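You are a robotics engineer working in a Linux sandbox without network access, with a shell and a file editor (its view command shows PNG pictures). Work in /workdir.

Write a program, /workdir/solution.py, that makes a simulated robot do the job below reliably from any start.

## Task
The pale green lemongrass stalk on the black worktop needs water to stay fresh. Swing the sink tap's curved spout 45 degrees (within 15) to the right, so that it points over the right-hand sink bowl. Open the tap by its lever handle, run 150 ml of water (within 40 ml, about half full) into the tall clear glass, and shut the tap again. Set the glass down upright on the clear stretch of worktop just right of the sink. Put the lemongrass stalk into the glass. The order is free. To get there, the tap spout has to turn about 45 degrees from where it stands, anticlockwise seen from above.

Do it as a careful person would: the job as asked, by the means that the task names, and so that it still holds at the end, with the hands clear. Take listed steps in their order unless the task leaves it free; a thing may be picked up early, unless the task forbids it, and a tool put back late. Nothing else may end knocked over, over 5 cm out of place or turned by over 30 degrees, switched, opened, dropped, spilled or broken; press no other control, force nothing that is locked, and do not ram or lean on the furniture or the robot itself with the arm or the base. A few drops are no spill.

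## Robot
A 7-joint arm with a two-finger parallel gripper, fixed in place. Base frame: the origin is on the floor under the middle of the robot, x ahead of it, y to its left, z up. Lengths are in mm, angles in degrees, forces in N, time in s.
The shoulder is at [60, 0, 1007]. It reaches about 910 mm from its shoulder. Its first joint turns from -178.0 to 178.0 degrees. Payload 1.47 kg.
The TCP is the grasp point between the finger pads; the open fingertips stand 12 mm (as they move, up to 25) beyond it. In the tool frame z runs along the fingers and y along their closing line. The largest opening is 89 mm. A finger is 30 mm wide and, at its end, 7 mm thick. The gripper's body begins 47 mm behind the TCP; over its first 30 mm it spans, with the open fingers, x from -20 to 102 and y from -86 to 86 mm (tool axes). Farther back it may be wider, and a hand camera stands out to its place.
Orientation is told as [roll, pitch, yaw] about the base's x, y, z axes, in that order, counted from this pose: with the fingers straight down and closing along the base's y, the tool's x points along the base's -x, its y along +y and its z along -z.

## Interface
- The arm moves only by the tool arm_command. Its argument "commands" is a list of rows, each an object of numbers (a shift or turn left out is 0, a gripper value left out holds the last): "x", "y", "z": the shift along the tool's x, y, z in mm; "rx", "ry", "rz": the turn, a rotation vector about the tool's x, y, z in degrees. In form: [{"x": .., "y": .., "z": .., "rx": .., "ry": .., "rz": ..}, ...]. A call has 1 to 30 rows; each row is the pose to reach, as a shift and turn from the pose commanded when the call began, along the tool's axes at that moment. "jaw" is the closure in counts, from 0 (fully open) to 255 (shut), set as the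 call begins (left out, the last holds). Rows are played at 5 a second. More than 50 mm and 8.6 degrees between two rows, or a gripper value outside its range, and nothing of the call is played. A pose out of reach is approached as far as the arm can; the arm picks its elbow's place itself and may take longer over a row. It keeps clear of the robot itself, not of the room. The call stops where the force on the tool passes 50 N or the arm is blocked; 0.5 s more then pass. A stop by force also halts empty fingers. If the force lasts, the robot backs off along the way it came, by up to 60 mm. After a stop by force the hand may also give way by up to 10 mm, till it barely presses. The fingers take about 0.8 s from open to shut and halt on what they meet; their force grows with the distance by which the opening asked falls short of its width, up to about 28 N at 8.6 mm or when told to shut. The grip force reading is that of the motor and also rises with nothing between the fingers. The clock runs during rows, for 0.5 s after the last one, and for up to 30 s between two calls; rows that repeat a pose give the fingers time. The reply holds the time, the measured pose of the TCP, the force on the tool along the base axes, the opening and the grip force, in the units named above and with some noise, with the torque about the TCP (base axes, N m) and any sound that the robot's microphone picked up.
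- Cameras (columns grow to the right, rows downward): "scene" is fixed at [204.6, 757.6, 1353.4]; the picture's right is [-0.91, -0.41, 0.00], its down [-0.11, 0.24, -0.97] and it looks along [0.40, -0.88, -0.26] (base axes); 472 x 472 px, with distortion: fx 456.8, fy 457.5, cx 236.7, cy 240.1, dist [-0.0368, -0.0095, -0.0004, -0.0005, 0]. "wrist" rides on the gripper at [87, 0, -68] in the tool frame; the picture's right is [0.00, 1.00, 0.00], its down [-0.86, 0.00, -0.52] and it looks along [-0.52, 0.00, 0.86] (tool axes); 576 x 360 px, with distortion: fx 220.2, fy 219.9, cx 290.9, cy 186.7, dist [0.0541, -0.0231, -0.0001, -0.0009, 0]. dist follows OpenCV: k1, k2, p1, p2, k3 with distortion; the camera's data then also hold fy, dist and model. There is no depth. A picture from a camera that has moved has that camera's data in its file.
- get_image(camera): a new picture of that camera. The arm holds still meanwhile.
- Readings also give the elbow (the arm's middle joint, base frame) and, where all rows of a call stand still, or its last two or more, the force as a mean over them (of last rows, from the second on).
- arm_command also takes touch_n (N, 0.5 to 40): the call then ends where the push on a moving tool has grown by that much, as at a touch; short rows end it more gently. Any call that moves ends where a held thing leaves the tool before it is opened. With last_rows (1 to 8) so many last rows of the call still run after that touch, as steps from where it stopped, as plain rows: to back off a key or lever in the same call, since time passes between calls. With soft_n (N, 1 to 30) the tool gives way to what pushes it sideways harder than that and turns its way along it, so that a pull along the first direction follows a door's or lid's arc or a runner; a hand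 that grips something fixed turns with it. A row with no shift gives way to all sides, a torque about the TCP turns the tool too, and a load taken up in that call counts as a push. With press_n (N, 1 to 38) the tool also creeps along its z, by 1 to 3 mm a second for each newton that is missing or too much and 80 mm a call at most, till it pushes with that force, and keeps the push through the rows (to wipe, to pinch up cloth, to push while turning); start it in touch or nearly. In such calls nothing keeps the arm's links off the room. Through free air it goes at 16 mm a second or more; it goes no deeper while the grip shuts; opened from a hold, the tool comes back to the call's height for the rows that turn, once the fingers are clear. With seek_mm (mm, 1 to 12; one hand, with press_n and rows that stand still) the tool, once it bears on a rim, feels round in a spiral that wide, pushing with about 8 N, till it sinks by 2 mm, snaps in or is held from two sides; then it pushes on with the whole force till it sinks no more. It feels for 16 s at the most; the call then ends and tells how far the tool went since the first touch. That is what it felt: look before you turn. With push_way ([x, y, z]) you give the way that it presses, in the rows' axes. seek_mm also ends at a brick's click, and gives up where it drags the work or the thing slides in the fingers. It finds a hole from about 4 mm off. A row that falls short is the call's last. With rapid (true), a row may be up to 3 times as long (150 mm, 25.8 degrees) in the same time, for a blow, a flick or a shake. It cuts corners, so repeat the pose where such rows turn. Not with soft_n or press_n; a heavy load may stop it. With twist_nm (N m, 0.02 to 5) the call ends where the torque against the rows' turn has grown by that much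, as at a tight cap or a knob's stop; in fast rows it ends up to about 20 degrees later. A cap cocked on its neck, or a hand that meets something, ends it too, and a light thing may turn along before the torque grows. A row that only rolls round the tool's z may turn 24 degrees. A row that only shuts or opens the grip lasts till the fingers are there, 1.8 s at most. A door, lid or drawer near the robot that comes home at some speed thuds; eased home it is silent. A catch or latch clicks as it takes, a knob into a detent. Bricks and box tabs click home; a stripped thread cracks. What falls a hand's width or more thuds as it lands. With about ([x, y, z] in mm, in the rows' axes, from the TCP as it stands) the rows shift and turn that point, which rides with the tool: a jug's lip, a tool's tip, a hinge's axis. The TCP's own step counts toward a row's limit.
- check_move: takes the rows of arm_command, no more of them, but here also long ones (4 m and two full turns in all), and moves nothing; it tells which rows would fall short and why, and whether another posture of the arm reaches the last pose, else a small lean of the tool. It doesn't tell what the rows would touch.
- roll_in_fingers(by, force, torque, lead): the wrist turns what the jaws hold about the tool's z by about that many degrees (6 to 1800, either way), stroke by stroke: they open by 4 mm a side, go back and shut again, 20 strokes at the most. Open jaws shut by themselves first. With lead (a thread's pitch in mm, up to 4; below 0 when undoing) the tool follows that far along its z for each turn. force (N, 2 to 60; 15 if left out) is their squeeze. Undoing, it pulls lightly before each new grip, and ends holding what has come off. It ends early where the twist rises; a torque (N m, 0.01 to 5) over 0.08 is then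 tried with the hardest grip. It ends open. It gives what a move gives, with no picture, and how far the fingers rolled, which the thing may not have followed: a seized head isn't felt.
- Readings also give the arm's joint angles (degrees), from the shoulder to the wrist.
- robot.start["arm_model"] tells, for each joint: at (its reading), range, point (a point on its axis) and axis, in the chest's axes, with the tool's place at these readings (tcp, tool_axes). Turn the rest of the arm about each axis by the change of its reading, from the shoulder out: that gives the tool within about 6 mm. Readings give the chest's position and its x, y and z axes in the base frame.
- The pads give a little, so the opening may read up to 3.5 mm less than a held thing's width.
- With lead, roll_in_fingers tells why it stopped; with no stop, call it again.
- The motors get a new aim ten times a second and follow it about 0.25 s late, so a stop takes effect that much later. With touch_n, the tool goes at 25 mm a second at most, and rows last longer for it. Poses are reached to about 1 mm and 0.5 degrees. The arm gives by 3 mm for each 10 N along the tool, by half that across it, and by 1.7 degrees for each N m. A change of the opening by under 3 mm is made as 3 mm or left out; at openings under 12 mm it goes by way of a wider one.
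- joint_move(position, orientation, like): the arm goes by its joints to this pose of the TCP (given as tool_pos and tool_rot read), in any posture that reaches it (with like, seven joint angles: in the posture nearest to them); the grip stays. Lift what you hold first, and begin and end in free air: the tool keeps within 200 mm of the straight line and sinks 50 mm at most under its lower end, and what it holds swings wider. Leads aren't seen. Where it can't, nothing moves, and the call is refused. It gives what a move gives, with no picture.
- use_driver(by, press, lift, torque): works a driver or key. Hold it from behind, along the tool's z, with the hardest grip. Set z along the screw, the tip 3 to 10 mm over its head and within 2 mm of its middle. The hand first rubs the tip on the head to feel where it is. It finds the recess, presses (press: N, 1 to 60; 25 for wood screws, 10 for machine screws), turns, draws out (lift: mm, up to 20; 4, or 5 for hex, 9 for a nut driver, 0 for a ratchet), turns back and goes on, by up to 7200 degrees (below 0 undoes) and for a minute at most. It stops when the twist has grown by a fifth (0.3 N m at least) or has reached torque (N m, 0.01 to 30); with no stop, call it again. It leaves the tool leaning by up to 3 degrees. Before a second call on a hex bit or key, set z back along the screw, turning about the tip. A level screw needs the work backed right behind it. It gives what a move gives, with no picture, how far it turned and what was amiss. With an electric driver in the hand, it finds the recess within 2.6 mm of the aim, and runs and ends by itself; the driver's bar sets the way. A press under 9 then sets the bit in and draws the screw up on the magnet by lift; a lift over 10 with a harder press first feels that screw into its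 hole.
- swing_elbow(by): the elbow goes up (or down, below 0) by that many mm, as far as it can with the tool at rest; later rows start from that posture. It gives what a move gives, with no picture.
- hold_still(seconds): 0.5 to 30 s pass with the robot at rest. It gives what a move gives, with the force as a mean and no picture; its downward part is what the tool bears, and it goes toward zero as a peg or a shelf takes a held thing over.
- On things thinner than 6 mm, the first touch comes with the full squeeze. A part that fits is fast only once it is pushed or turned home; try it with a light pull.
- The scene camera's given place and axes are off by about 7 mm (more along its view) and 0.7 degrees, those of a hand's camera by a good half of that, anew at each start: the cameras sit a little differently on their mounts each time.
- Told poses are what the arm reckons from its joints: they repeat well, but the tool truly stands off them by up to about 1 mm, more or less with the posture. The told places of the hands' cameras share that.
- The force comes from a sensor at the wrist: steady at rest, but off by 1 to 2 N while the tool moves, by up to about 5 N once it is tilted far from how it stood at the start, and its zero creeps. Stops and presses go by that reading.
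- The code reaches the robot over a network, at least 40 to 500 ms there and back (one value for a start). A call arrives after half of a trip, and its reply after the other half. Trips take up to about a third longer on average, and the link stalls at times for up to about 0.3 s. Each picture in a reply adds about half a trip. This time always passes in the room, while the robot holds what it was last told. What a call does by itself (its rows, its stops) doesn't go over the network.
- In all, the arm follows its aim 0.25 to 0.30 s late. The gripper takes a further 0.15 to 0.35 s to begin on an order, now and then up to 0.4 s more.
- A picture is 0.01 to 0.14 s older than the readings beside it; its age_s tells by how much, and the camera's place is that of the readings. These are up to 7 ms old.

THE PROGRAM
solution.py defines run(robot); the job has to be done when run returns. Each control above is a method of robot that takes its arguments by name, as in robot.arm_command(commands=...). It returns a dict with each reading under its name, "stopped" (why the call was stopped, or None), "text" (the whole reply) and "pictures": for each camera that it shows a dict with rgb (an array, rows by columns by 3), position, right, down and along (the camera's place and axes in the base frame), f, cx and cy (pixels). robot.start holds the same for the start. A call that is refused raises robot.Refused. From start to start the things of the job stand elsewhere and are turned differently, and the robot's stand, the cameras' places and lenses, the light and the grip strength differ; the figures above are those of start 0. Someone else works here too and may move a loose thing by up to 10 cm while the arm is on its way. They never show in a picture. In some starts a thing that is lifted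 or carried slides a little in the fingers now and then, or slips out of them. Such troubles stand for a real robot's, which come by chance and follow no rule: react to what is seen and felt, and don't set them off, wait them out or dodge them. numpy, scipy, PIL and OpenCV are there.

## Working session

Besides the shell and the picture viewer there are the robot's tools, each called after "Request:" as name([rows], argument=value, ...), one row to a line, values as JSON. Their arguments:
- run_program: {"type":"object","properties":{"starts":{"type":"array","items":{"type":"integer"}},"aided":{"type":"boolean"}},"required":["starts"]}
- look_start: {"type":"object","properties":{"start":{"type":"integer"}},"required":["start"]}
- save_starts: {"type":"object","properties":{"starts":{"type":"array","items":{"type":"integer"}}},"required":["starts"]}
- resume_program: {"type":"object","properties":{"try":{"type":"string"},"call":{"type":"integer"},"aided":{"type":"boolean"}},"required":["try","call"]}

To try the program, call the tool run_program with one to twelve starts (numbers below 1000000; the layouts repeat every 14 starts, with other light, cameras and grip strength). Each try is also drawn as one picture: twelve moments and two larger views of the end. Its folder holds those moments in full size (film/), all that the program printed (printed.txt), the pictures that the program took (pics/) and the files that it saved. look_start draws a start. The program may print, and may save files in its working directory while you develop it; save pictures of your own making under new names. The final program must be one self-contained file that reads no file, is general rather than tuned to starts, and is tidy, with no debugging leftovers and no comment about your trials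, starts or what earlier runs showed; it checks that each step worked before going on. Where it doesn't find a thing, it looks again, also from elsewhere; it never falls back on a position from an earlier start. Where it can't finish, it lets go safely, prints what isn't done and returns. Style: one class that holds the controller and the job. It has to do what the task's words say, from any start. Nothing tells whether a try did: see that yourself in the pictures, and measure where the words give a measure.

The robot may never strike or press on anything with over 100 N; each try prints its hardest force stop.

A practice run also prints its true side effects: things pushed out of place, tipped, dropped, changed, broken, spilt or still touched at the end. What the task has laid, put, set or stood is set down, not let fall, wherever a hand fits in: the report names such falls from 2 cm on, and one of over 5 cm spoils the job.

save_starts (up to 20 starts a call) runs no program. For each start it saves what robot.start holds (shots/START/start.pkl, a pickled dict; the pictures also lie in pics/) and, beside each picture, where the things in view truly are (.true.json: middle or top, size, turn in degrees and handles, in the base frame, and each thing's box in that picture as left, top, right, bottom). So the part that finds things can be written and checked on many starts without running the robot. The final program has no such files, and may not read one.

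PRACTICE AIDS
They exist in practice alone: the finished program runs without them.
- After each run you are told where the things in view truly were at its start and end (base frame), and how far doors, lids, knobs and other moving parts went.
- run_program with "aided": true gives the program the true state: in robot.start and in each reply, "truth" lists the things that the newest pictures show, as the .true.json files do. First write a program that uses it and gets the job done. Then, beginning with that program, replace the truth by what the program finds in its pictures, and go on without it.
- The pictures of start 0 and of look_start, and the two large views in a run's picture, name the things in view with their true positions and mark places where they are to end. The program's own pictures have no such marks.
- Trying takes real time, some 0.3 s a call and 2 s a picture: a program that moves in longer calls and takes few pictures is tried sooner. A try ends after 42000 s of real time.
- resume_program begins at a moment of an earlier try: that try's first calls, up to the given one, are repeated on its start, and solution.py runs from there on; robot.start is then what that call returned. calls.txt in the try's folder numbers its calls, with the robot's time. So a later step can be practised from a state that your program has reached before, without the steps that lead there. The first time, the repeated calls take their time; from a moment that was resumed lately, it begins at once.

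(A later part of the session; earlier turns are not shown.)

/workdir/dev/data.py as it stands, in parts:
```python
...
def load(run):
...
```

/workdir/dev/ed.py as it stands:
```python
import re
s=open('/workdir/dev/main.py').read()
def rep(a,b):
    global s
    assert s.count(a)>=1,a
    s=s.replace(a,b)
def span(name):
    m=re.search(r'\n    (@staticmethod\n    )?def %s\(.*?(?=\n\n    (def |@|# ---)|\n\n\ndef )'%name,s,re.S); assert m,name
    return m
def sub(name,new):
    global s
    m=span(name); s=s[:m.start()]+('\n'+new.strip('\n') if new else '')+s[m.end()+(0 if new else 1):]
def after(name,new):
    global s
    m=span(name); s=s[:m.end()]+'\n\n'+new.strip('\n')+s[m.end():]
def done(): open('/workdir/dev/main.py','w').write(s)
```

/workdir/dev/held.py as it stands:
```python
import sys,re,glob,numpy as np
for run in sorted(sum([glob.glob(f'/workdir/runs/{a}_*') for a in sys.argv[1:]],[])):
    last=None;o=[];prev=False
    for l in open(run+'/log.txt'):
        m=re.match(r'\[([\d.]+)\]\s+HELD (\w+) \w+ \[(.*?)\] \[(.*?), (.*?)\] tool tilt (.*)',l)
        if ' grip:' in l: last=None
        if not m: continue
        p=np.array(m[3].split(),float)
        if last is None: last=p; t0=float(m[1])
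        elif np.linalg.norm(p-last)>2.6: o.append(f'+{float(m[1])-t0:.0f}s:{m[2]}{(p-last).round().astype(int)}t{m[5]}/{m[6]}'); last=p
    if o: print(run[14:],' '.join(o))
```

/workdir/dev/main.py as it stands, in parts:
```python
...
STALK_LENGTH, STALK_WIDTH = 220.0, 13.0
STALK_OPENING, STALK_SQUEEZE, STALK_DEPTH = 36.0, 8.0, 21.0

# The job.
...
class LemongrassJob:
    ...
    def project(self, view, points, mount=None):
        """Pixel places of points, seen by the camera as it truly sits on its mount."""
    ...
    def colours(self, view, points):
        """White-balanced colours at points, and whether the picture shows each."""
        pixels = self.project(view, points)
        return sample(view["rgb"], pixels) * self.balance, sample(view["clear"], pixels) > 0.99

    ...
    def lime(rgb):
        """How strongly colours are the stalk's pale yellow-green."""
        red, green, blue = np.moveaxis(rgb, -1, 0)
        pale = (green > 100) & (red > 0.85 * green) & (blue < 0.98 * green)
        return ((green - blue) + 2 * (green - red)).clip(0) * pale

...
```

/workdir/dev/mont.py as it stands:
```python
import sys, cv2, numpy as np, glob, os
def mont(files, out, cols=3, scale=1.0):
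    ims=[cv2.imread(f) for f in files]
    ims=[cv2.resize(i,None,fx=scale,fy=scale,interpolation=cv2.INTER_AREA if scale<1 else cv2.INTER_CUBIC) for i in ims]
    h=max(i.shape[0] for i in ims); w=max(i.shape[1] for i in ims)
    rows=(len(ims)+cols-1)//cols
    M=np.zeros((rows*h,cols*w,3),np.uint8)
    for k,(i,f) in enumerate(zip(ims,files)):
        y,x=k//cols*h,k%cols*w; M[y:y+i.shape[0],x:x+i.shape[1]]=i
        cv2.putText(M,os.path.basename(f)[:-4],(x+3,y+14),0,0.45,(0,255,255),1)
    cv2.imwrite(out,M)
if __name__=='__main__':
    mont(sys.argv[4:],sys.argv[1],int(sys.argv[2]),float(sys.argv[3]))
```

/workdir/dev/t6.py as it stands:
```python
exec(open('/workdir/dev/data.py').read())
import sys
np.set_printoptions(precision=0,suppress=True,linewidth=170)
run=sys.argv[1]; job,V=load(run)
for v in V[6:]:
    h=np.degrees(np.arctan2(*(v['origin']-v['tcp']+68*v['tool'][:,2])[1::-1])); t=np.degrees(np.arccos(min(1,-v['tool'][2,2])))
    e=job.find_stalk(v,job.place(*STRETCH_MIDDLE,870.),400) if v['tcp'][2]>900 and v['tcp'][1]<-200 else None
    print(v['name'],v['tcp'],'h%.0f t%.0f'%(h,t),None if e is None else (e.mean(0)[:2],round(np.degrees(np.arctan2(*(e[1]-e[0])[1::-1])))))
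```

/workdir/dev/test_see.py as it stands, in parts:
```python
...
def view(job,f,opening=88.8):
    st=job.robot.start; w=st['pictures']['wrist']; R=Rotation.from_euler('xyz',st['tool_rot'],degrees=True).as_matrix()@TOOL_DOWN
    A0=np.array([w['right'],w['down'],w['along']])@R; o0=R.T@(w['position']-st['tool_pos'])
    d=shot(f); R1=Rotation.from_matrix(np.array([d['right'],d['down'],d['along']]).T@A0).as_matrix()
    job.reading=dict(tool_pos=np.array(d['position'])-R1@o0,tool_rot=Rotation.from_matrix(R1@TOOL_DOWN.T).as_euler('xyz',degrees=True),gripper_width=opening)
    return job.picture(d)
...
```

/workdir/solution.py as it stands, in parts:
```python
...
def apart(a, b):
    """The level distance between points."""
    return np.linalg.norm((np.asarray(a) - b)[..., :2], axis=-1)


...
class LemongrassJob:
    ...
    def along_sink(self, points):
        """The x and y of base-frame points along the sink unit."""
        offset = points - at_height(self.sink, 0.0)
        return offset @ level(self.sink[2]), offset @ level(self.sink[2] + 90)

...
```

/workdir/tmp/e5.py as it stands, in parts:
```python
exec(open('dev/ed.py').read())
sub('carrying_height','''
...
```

Request:
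run_program(starts=[114,116,122], aided=true)

```text
start 114: the program ran to its end; ended at 200 s after 98 calls; force stops 0; side effects: none; picture: runs/024_start114/film.png
truly, at the start (base frame, mm): tap spout middle [782.0, 212.0, 1142.0], turned to 0.0 degrees (shut 0.0, open 60.0); tall glass middle [598.0, -375.0, 933.0], turned 33.0 degrees; worktop beside the sink top [550.0, -520.0, 870.0], turned -90.0 degrees; lemongrass stalk middle [393.0, -469.0, 877.0], turned 66.0 degrees
truly, at the end (base frame, mm): tap spout middle [809.0, 153.0, 1142.0], turned to 49.0 degrees (shut 0.0, open 60.0); tall glass middle [550.0, -520.0, 933.0], turned 21.0 degrees; worktop beside the sink top [550.0, -520.0, 870.0], turned -90.0 degrees; lemongrass stalk middle [565.0, -538.0, 991.0], turned -49.0 degrees; soap dispenser pump middle [803.0, -451.0, 1028.0], slid to -0.0 (shut 0.0, open 13.0); red colander middle [550.0, -830.0, 943.0], turned -90.0 degrees; soap dispenser middle [800.0, -460.0, 938.0], turned -110.0 degrees; pink basin middle [550.0, -830.0, 926.0], turned -90.0 degrees; utensil holder middle [830.0, -760.0, 970.0], turned -90.0 degrees; round board middle [935.0, -520.0, 1004.0], turned -90.0 degrees
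truly, parts that move: tap spout turns from 0 (shut) to 60 (open) degrees: 0 at the start, 0 to 49 on the way, 49 at the end; soap dispenser pump slides from 0 (shut) to 13 (open) mm: -0 at the start, -0 to -0 on the way, -0 at the end; tap lever turns from 0 (shut) to 40 (open) degrees: 0 at the start, 0 to 14.8 on the way, 0.1 at the end
Done, with about 161 ml in the glass.
water 161 top 141 poured 148 depth 99.0 t 199.4

start 116: the program ran to its end; ended at 199 s after 97 calls; force stops 0; side effects: none; picture: runs/024_start116/film.png
truly, at the start (base frame, mm): tap spout middle [732.0, 312.0, 1142.0], turned to 0.0 degrees (shut 0.0, open 60.0); tall glass middle [620.0, -521.0, 933.0], turned 12.0 degrees; worktop beside the sink top [500.0, -420.0, 870.0], turned -90.0 degrees; lemongrass stalk middle [359.0, -322.0, 877.0], turned -128.0 degrees
truly, at the end (base frame, mm): tap spout middle [759.0, 253.0, 1142.0], turned to 49.3 degrees (shut 0.0, open 60.0); tall glass middle [501.0, -421.0, 933.0], turned 24.0 degrees; worktop beside the sink top [500.0, -420.0, 870.0], turned -90.0 degrees; lemongrass stalk middle [515.0, -436.0, 987.0], turned -45.0 degrees; soap dispenser pump middle [753.0, -351.0, 1028.0], slid to -0.0 (shut 0.0, open 13.0); red colander middle [500.0, -730.0, 943.0], turned -90.0 degrees; pink basin middle [500.0, -730.0, 926.0], turned -90.0 degrees; soap dispenser middle [750.0, -360.0, 938.0], turned -110.0 degrees; utensil holder middle [780.0, -660.0, 970.0], turned -90.0 degrees; round board middle [885.0, -420.0, 1004.0], turned -90.0 degrees
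truly, parts that move: tap spout turns from 0 (shut) to 60 (open) degrees: 0 at the start, -0.2 to 49.3 on the way, 49.3 at the end; soap dispenser pump slides from 0 (shut) to 13 (open) mm: -0 at the start, -0 to -0 on the way, -0 at the end; tap lever turns from 0 (shut) to 40 (open) degrees: 0 at the start, 0 to 15.4 on the way, 0 at the end
Done, with about 167 ml in the glass.
water 167 top 155 poured 146 depth 99.0 t 198.3

start 122: the program ran to its end; ended at 183 s after 80 calls; force stops 0; side effects: none; picture: runs/024_start122/film.png
truly, at the start (base frame, mm): tap spout middle [732.0, 212.0, 1142.0], turned to 0.0 degrees (shut 0.0, open 60.0); tall glass middle [536.0, -426.0, 933.0], turned -138.0 degrees; worktop beside the sink top [500.0, -520.0, 870.0], turned -90.0 degrees; lemongrass stalk middle [363.0, -639.0, 877.0], turned 172.0 degrees
truly, at the end (base frame, mm): tap spout middle [758.0, 154.0, 1142.0], turned to 48.4 degrees (shut 0.0, open 60.0); tall glass middle [500.0, -519.0, 933.0], turned -149.0 degrees; worktop beside the sink top [500.0, -520.0, 870.0], turned -90.0 degrees; lemongrass stalk middle [354.0, -630.0, 877.0], turned 172.0 degrees; red colander middle [500.0, -830.0, 943.0], turned -90.0 degrees; pink basin middle [500.0, -830.0, 926.0], turned -90.0 degrees
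truly, parts that move: tap spout turns from 0 (shut) to 60 (open) degrees: 0 at the start, -0.4 to 48.4 on the way, 48.4 at the end; soap dispenser pump slides from 0 (shut) to 13 (open) mm: -0 at the start, -0 to -0 on the way, -0 at the end; tap lever turns from 0 (shut) to 40 (open) degrees: 0 at the start, 0 to 15.2 on the way, 0 at the end; basin cupboard right door turns from 0 (shut) to 100 (open) degrees: 0 at the start, 0 to 0 on the way, 0 at the end
place_stalk: the lemongrass slipped out of the fingers
Not done: the lemongrass is not in the glass
water 170 top 161 poured 151 depth 99.0 t 183.1
```

```bash
cd /workdir && cp dev/main_v4.py solution.py && cat > dev/t9.py <<'EOF'
exec(open('/workdir/dev/data.py').read())
np.set_printoptions(precision=0,suppress=True,linewidth=170)
for r,k in ((114,8),(116,8),(122,10)):
    job,V=load(f'runs/023_start{r}'); a,b=V[k-1],V[k]
    print(r,'pick',np.array(job.along_sink(a['tcp'])),'stop',np.array(job.along_sink(b['tcp'])),b['tcp'][2],b['name'],'dist',apart(a['tcp'],b['tcp']).round())
EOF
python3 dev/t9.py; for f in runs/01[89]_start*/log.txt runs/02[0-4]_start*/log.txt; do grep -q "left the tool" $f && { echo "== $f"; grep -B4 -A2 "left the tool" $f | grep -v HELD | cut -c1-330; }; done; python3 dev/mont.py tmp/m.png 3 0.74 runs/023_start114/pics/{040,053}_wrist.png runs/023_start116/pics/{040,054}_wrist.png runs/023_start122/pics/{047,061}_wrist.png
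```

```text
114 pick [-262. -586.] stop [-261. -498.] 1045.1603908321192 040 dist 88.0
116 pick [-191. -835.] stop [-232. -490.] 1045.0010890875683 040 dist 347.0
122 pick [-280. -739.] stop [-269. -502.] 1045.6782582260153 047 dist 237.0
== runs/018_start11/log.txt
[46.0] grip_glass:870 12 [ 661.9 -396.1  974.4] h-33 t40 e0.8 F [-0.1, 0.0, 0.1] w 88.8 0.0 j [-32  26  -1  98   2  15  -1] 
[48.1]    TRUE tall glass [661.0, -396.0, 933.0] -2.0 0
[48.1] grip:583 4 [ 661.9 -396.   974.6] h-33 t40 e0.2 F [0.0, 0.1, 0.3] w 69.2 27.3 j [-32  26  -1  98   2  15  -1] 
[50.0] rise:538 5 [ 662.2 -396.2 1021.1] h-33 t40 e1.1 F [-0.4, 0.3, 0.6] w 58.8 0.2 j [-32  24  -1  95   1  22  -1] ['stopped in row 5: the held thing left the tool; the commanded pose is now the measured one']
[50.0] STEP FAILED fill_glass
[50.0] STEP let_go
== runs/018_start16/log.txt
[56.0] grip:583 4 [ 515.7 -386.8  974.9] h-40 t30 e0.7 F [0.2, 0.5, 0.0] w 66.4 26.7 j [-35   7  -6 120   2  24  -2] 
[57.9] rise:538 5 [ 515.4 -386.8 1020. ] h-40 t30 e0.4 F [0.3, 0.2, -1.9] w 66.4 26.7 j [-34   4  -6 116   1  31  -1] 
[60.0] enter_bowl:832 21 [ 541.3 -291.4 1020.4] h-11 t30 e227.1 F [-0.3, -0.5, 1.2] w 37.3 2.9 j [-31  -2  -2 121  19  34 -35] ['stopped in row 7: the held thing left the tool; the commanded pose is now the measured one']
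[60.0] STEP FAILED fill_glass
[60.0] STEP let_go
== runs/018_start7/log.txt
[143.9] take_stalk:949 3 [ 457.2 -438.5  901.1] h8 t0 e0.6 F [-0.5, -0.2, 0.3] w 36.6 0.1 j [-46  27  -2  92   1  61 -56] 
[145.1] take_stalk:950 3 [ 456.3 -439.2  896. ] h8 t0 e1.0 F [-0.4, -0.3, -0.2] w 36.6 0.1 j [-46  27  -2  93   1  60 -56] 
[147.1] grip:583 4 [ 456.5 -439.1  895.9] h8 t0 e0.2 F [-0.5, -0.2, -0.1] w 12.9 9.0 j [-46  27  -2  93   1  60 -56] 
[148.7] rise:538 5 [ 456.5 -438.7  940.7] h8 t0 e0.9 F [-0.4, -0.2, -0.3] w 8.5 0.1 j [-46  25  -2  89   1  67 -56] ['stopped in row 5: the held thing left the tool; the commanded pose is now the measured one']
[148.7] STEP FAILED stand_stalk_in_glass
[148.7] STEP let_go
```

View /workdir/tmp/m.png

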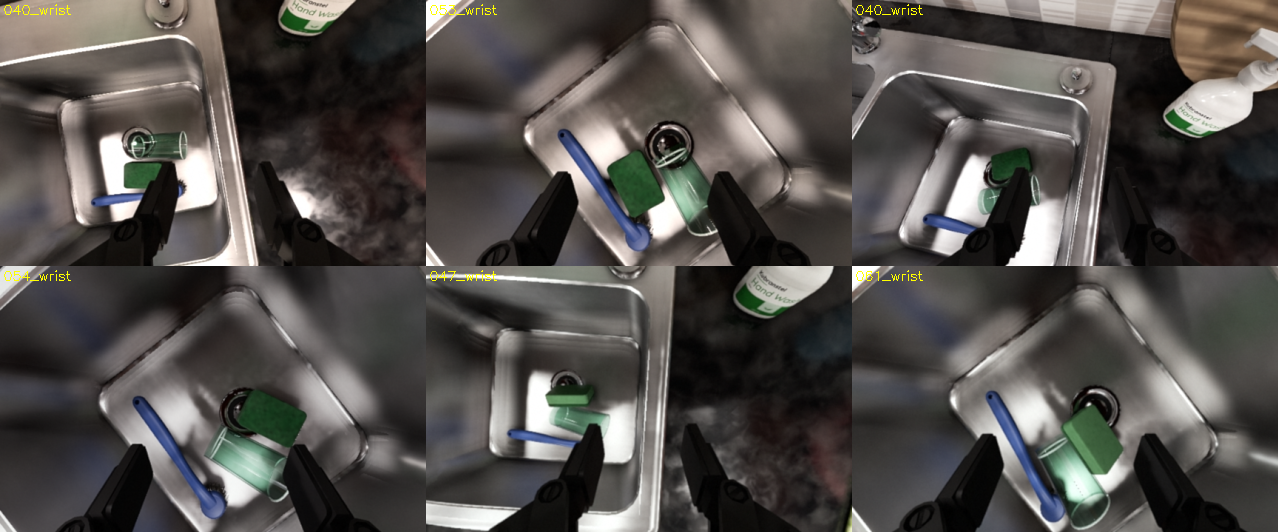

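```bash
cd /workdir && grep -H -E "slipped|left the tool" runs/01[89]_start*/printed.txt runs/02[0-4]_start*/printed.txt; for f in runs/019_start*/log.txt runs/024_start122/log.txt; do grep -q "slipped" $(dirname $f)/printed.txt && { echo "== $f"; grep -B7 -A9 "STEP FAILED" $f | cut -c1-170 | sed -E 's/ j \[[^]]*\]//' ; }; done | head -120; python3 dev/held.py 019 2>&1 | tail -30 | cut -c1-200
```

```text
runs/018_start11/printed.txt:fill_glass: stopped in row 5: the held thing left the tool; the commanded pose is now the measured one
runs/018_start11/printed.txt:let_go: the glass slipped out of the fingers
runs/018_start16/printed.txt:fill_glass: the glass slipped out of the fingers
runs/018_start7/printed.txt:stand_stalk_in_glass: the lemongrass slipped out of the fingers
runs/019_start16/printed.txt:place_stalk: the lemongrass slipped out of the fingers
runs/020_start5/printed.txt:set_glass_on_worktop: the glass slipped out of the fingers
runs/020_start7/printed.txt:fill_glass: the glass slipped out of the fingers
runs/020_start7/printed.txt:place_stalk: the lemongrass slipped out of the fingers
runs/023_start114/printed.txt:fill_glass: the glass slipped out of the fingers
runs/023_start116/printed.txt:fill_glass: the glass slipped out of the fingers
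runs/023_start122/printed.txt:fill_glass: the glass slipped out of the fingers
runs/024_start122/printed.txt:place_stalk: the lemongrass slipped out of the fingers
== runs/019_start16/log.txt
[164.7] grip:596 4 [ 408.3 -430.7  896.8] h66 t0 e0.3 F [0.5, 0.1, 0.0] w 12.7 9.0 
[166.5]    TRUE tall glass [554.0, -525.0, 933.0] 6.0 1
[166.5]    HELD lemongrass stalk [-40.9   0.1  19.9] [66.0, 1] tool tilt 0.1
[166.5] rise:551 5 [ 408.4 -431.5  939.8] h66 t0 e1.0 F [0.3, 0.0, -0.1] w 12.7 9.4 
[168.7]    TRUE tall glass [554.0, -525.0, 933.0] 5.0 1
[168.7]    HELD lemongrass stalk [-19.    1.4 163.2] [65.0, 0] tool tilt 0.3
[170.5] rise:551 7 [ 408.1 -431.4 1040.1] h66 t0 e0.3 F [0.4, 0.0, 0.1] w 8.4 0.0 
[170.5] STEP FAILED place_stalk
[170.5] STEP let_go
[170.5] STEP place_stalk
[172.1]    TRUE tall glass [554.0, -525.0, 933.0] 3.0 1
[172.1] rise:551 4 [ 408.1 -431.2 1120.5] h66 t0 e0.5 F [0.0, 0.4, 0.2] w 8.4 0.0 
[175.1]    TRUE tall glass [553.0, -525.0, 933.0] 1.0 1
[175.1] jump [ 529.6 -387.6 1200.2] h-30 t38 e0.8
[177.6]    TRUE tall glass [554.0, -525.0, 933.0] 0.0 1
[177.6] worktop_views:686 3 [ 528.6 -388.1 1199.9] h-30 t38 e0.4 F [0.4, -0.1, 0.4] w 88.8 0.1 
[177.6]    TRUE tall glass [553.0, -525.0, 933.0] 0.0 1
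== runs/024_start122/log.txt
[171.6] take_stalk:1042 20 [ 322.8 -632.8  894.5] h-188 t0 e5.0 F [0.5, -0.3, 0.4] w 36.7 0.0 ["stopped in row 18: the force on the tool c
[173.1] take_stalk:1046 3 [ 322.3 -632.9  900.3] h-188 t0 e0.3 F [0.2, -0.2, -0.2] w 36.7 0.0 
[174.6] take_stalk:1047 3 [ 322.5 -632.8  896.6] h-188 t0 e0.1 F [0.1, -0.1, -0.1] w 36.7 0.1 
[176.8]    TRUE lemongrass stalk [362.0, -638.0, 877.0] 172.0 0
[176.8] grip:604 4 [ 322.5 -632.8  896.9] h-188 t0 e0.3 F [0.2, -0.3, -0.1] w 12.2 12.8 
[178.8]    HELD lemongrass stalk [-33.8  -0.1  63.2] [172.0, 0] tool tilt 0.1
[180.6] rise:559 5 [ 320.4 -625.4  940. ] h-188 t0 e1.0 F [0.1, -0.2, -0.1] w 8.5 0.1 
[180.6] STEP FAILED place_stalk
[180.6] STEP lift_hand
[183.1] rise:559 8 [ 303.1 -585.2 1045. ] h-188 t0 e0.6 F [0.2, -0.3, 0.0] w 8.5 0.1 
[183.1] STEP leave_bowl
019_start16 +3s:tall[-2  0  2]t0/30.0 +10s:tall[1 0 6]t3/30.1 +2s:lemongrass[ 22   1 143]t0/0.3
019_start19 +16s:tall[ 1 -1  2]t1/30.1 +11s:lemongrass[0 0 4]t42/39.7
019_start20 +17s:lemongrass[3 1 0]t76/64.2
019_start26 +10s:tall[1 0 2]t2/39.8
```

```bash
cd /workdir && python3 dev/t6.py runs/023_start113 | tail -12; python3 dev/t6.py runs/023_start119 | tail -9; ls runs/023_start113/film; sed -n '84,100p' runs/023_start113/calls.txt | tr '\n' ';'
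```

```text
076 [679.  56. 850.] h52 t30 None
086 [ 500. -521. 1010.] h-50 t30 None
091 [ 500. -520. 1045.] h-50 t30 None
096 [ 349. -368.  988.] h98 t0 (array([ 354., -409.]), 98)
109 [ 495. -407. 1157.] h-43 t40 None
128 [ 480. -389. 1200.] h-30 t38 None
130 [ 506. -582. 1201.] h-40 t38 (array([ 339., -521.]), -62)
132 [ 340. -559. 1200.] h-75 t38 (array([ 339., -520.]), -62)
134 [ 353. -547.  987.] h-62 t0 (array([ 339., -520.]), -62)
147 [ 495. -407. 1149.] h-43 t40 None
161 [ 481. -389. 1200.] h-30 t38 (array([ 522., -629.]), 105)
164 [ 506. -583. 1200.] h-40 t38 None
075 [733. 108. 850.] h51 t30 None
085 [ 551. -520. 1010.] h-47 t30 None
090 [ 551. -520. 1045.] h-47 t30 (array([ 414., -445.]), 7)
095 [ 453. -440.  988.] h7 t0 (array([ 411., -445.]), 8)
101 [ 453. -440.  987.] h7 t0 (array([ 493., -466.]), 8)
106 [ 434. -476.  989.] h-173 t0 (array([ 492., -468.]), 8)
119 [ 540. -406. 1170.] h-41 t40 (array([ 404., -287.]), 140)
133 [ 531. -338. 1199.] h-31 t38 None
135 [ 561. -537. 1200.] h-40 t38 None
00_0s.png
01_23s.png
02_49s.png
03_70s.png
04_86s.png
05_110s.png
06_136s.png
07_169s.png
08_199s.png
09_236s.png
10_290s.png
11_325s.png
84 215.1 s arm_command;85 216.9 s arm_command;86 219.3 s arm_command;87 221.6 s arm_command;88 223.2 s arm_command;89 226.9 s arm_command;90 229.8 s arm_command;91 235.9 s arm_command;92 238.3 s arm_command;93 241.4 s arm_command;94 243.4 s arm_command;95 245.8 s joint_move;96 248.3 s arm_command;97 248.9 s get_image;98 252.6 s joint_move;99 253.1 s get_image;100 256.8 s joint_move;
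```

```bash
cd /workdir && sed -n '70,92p' runs/023_start113/calls.txt | tr '\n' ';'; python3 dev/mont.py tmp/m.png 2 0.9 runs/023_start113/pics/{109,147}_wrist.png runs/023_start113/film/08_199s.png runs/023_start113/film/09_236s.png
```

```text
70 180.4 s arm_command;71 181.0 s get_image;72 183.5 s arm_command;73 188.2 s arm_command;74 189.9 s arm_command;75 191.6 s arm_command;76 194.3 s arm_command;77 196.6 s arm_command;78 199.2 s arm_command;79 201.1 s arm_command;80 206.8 s arm_command;81 209.5 s arm_command;82 210.0 s get_image;83 212.3 s joint_move;84 215.1 s arm_command;85 216.9 s arm_command;86 219.3 s arm_command;87 221.6 s arm_command;88 223.2 s arm_command;89 226.9 s arm_command;90 229.8 s arm_command;91 235.9 s arm_command;92 238.3 s arm_command;
```

View /workdir/tmp/m.png

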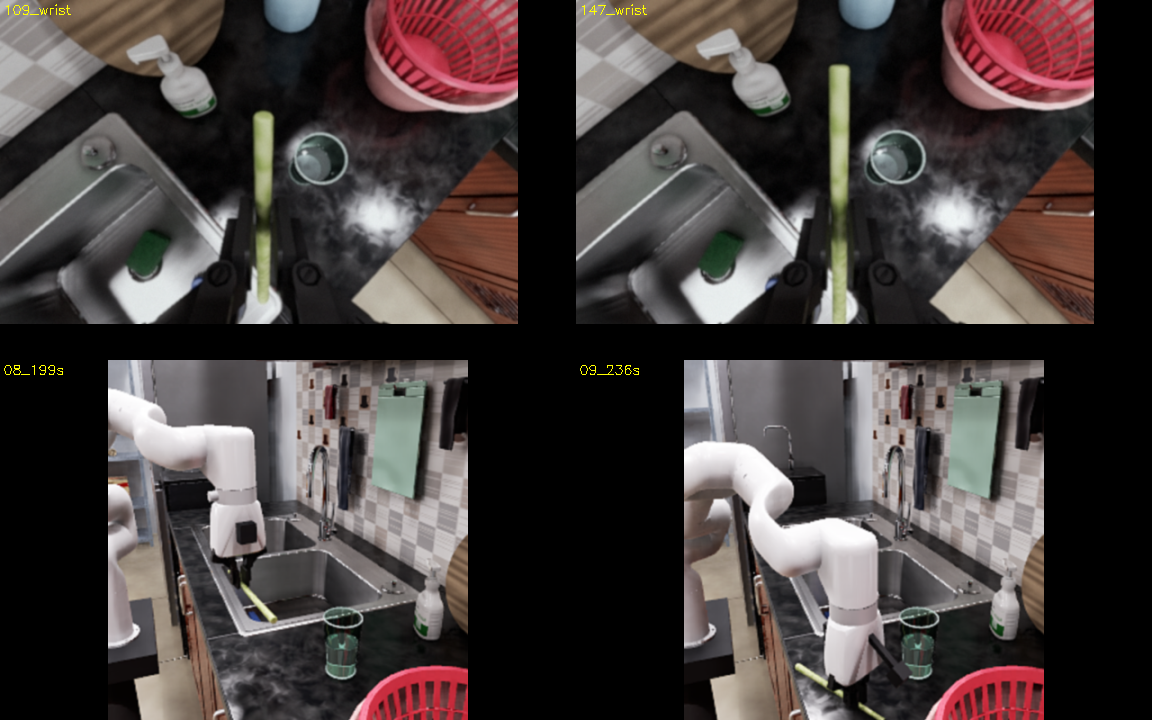

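```bash
cd /workdir && python3 - <<'EOF'
exec(open('dev/ed.py').read())
after('stalk_in_glass','''
    def stalk_sag(self, view, grip):
        """By how many degrees the held stalk's long end has sagged in the fingers, from where a picture shows it."""
        sags = np.arange(0.0, 40.0)
        turns = np.radians(sags - grip["angles"][1] - SAG_UNSEEN)[:, None]
        x, _, z = view["tool"].T
        ends = view["tcp"] + STALK_DEPTH * z + grip["length"] * (np.sin(turns) * z - np.cos(turns) * x)
        covered = ndimage.binary_opening(self.lime(self.colours(view, ends)[0]) > 8, np.ones(3))
        inside = self.project(view, ends)[:, 1] < len(view["rgb"]) - 2
        return sags[covered.argmax()] if covered.argmax() > inside.argmax() else 0.0
''')
rep('STALK_OPENING, STALK_SQUEEZE, STALK_DEPTH = 36.0, 8.0, 21.0','STALK_OPENING, STALK_SQUEEZE, STALK_DEPTH = 36.0, 8.0, 21.0\nSAG_UNSEEN = 0.0')
done()
EOF
cat > dev/t10.py <<'EOF'
exec(open('/workdir/dev/data.py').read())
import sys
np.set_printoptions(precision=0,suppress=True,linewidth=200)
ims=[]
for run in sorted(sum([glob.glob(f'runs/{a}_start*') for a in sys.argv[1:]],[])):
    job,V=load(run); tilt=lambda v:np.degrees(np.arccos(min(1,-v['tool'][2,2])))
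    for k,v in enumerate(V):
        if k>8 and 1140<v['tcp'][2]<1190 and abs(tilt(v)-40)<1 and tilt(V[k-1])<27:
            L=min((152,140,170,190),key=lambda l:abs(1050+.7*l-v['tcp'][2])); us=[v]+([V[k+1]] if k+1<len(V) and tilt(V[k+1])>45 else [])
            t0=tilt(V[k-1]); tau=0 if t0<5 else (round(tilt(us[1])-76) if len(us)>1 else -round(t0))
            for u in us:
                grip={'angles':(0,tau,0),'length':L}; x,_,z=u['tool'].T; a=np.radians(np.arange(0,40.)-tau)[:,None]
                E=u['tcp']+21*z+L*(np.sin(a)*z-np.cos(a)*x); lm=job.lime(job.colours(u,E)[0]); ins=(job.project(u,E)[:,1]<358).argmax()
                print(run[5:],u['name'],L,tau,'sag',job.stalk_sag(u,grip),'first inside',ins,lm[:30:2])
EOF
python3 dev/t10.py 022 023
```

```text
022_start100 112 152 0 sag 0.0 first inside 1 [ 0. 52. 74. 71. 70. 63. 70. 84. 68. 54. 80. 92. 81. 82. 84.]
022_start100 117 152 0 sag 0.0 first inside 1 [ 0. 61. 79. 78. 71. 67. 73. 76. 64. 52.  0.  0.  0.  0.  0.]
022_start101 110 152 0 sag 0.0 first inside 2 [ 0. 35. 49. 44. 58. 58. 50. 62. 38. 46. 76. 71. 68. 72. 86.]
022_start101 114 152 0 sag 0.0 first inside 2 [ 0. 57. 71. 67. 74. 70. 70. 72. 55. 55.  0.  0.  0.  0.  0.]
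022_start102 108 152 0 sag 0.0 first inside 5 [ 0.  0. 73. 68. 60. 71. 81. 62. 65. 87. 89. 78. 76. 81. 70.]
022_start102 113 152 0 sag 0.0 first inside 5 [ 0.  0. 75. 67. 64. 70. 73. 56. 56. 65. 62.  0.  0.  0.  0.]
022_start103 127 190 -25 sag 0.0 first inside 0 [50. 77. 84. 77. 99. 99. 92. 94. 64.  0.  0.  0.  0.  0.  0.]
022_start103 157 152 0 sag 0.0 first inside 2 [ 0. 52. 63. 58. 68. 71. 67. 70. 54. 64. 86. 86. 79. 76. 87.]
022_start103 161 152 0 sag 0.0 first inside 2 [ 0. 75. 79. 74. 77. 79. 73. 71. 57. 54. 65.  0.  0.  0.  0.]
022_start104 109 152 0 sag 5.0 first inside 0 [ 0.  0.  7. 57. 53. 61. 66. 63. 62. 45. 64. 68. 81. 67. 63.]
022_start104 113 152 0 sag 5.0 first inside 0 [ 0.  0.  0. 74. 69. 76. 85. 76. 74. 61. 71. 73. 80. 72. 58.]
022_start105 114 152 0 sag 0.0 first inside 4 [ 0.  0. 68. 63. 69. 86. 71. 79. 54. 66. 99. 93. 85. 80. 89.]
022_start105 118 152 0 sag 0.0 first inside 4 [ 0.  0. 71. 74. 84. 87. 80. 75. 54. 58. 62.  0.  0.  0.  0.]
022_start106 108 190 0 sag 6.0 first inside 5 [ 0.  0.  0. 19. 81. 62. 76. 55. 73. 59. 60. 67. 58. 82. 67.]
022_start106 112 190 0 sag 6.0 first inside 5 [  0.   0.   0.  17. 104.  80.  86.  70.  81.  68.  65.  64.  59.   0.   0.]
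022_start107 108 152 0 sag 0.0 first inside 3 [ 0. 17. 43. 44. 52. 47. 61. 54. 51. 73. 54. 77. 57. 51. 63.]
022_start107 113 152 0 sag 0.0 first inside 3 [ 0.  0. 58. 60. 67. 67. 72. 62. 50. 67. 54. 62. 49. 37.  0.]
022_start108 107 152 0 sag 0.0 first inside 4 [ 0.  0. 60. 51. 63. 65. 53. 59. 39. 53. 74. 68. 64. 66. 84.]
022_start108 111 152 0 sag 0.0 first inside 4 [  0.   0.  74.  77. 103.  96.  94.  99.  71.  76.  86.  77.   0.   0.   0.]
022_start109 140 140 0 sag 0.0 first inside 1 [ 0. 43. 56. 58. 51. 57. 65. 59. 64. 59. 41. 54. 68. 75. 64.]
022_start109 145 140 0 sag 0.0 first inside 1 [ 0. 69. 80. 82. 70. 76. 84. 69. 75. 68. 55. 67. 69.  0.  0.]
022_start110 107 140 0 sag 1.0 first inside 0 [ 0. 42. 46. 56. 51. 60. 48. 59. 60. 65. 48. 56. 63. 82. 68.]
022_start110 112 140 0 sag 1.0 first inside 0 [ 0. 69. 78. 83. 83. 84. 74. 86. 75. 73. 56. 59. 57.  0.  0.]
022_start111 112 152 0 sag 4.0 first inside 2 [  0.   0.  37.  77.  76.  59.  66.  77.  80.  65.  71.  68.  90.  93. 107.]
022_start111 117 152 0 sag 4.0 first inside 2 [ 0.  0. 37. 92. 91. 71. 80. 85. 84. 73. 63. 46.  0.  0.  0.]
023_start112 108 152 0 sag 0.0 first inside 3 [ 0. 41. 52. 44. 57. 56. 50. 55. 38. 52. 74. 68. 64. 67. 79.]
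023_start113 109 152 0 sag 9.0 first inside 4 [ 0.  0.  0.  0.  0. 50. 57. 70. 64. 68. 74. 67. 61. 90. 75.]
023_start113 147 140 0 sag 0.0 first inside 2 [ 0. 66. 63. 70. 70. 66. 63. 78. 76. 74. 54. 56. 77. 86. 72.]
023_start115 110 152 0 sag 0.0 first inside 3 [ 0. 47. 59. 59. 64. 56. 57. 76. 59. 46. 78. 92. 82. 85. 94.]
023_start117 110 152 0 sag 0.0 first inside 5 [  0.   0.  64.  71.  86.  90.  83.  89.  58.  69.  95.  90.  90.  93. 100.]
023_start118 107 152 0 sag 0.0 first inside 3 [ 0. 30. 46. 38. 49. 51. 51. 56. 69. 42. 61. 90. 74. 81. 92.]
023_start119 119 170 0 sag 0.0 first inside 5 [ 0.  0. 80. 49. 60. 81. 76. 80. 90. 84. 96. 63. 64. 83. 81.]
023_start120 107 190 0 sag 0.0 first inside 8 [ 0.  0.  0.  0. 63. 49. 66. 53. 71. 55. 44. 53. 55. 56. 47.]
023_start121 108 152 0 sag 0.0 first inside 1 [ 0. 40. 47. 44. 62. 63. 48. 64. 42. 43. 82. 81. 69. 72. 89.]
023_start123 105 140 0 sag 0.0 first inside 2 [ 0. 47. 43. 53. 50. 56. 48. 53. 60. 51. 43. 53. 75. 56. 61.]
```

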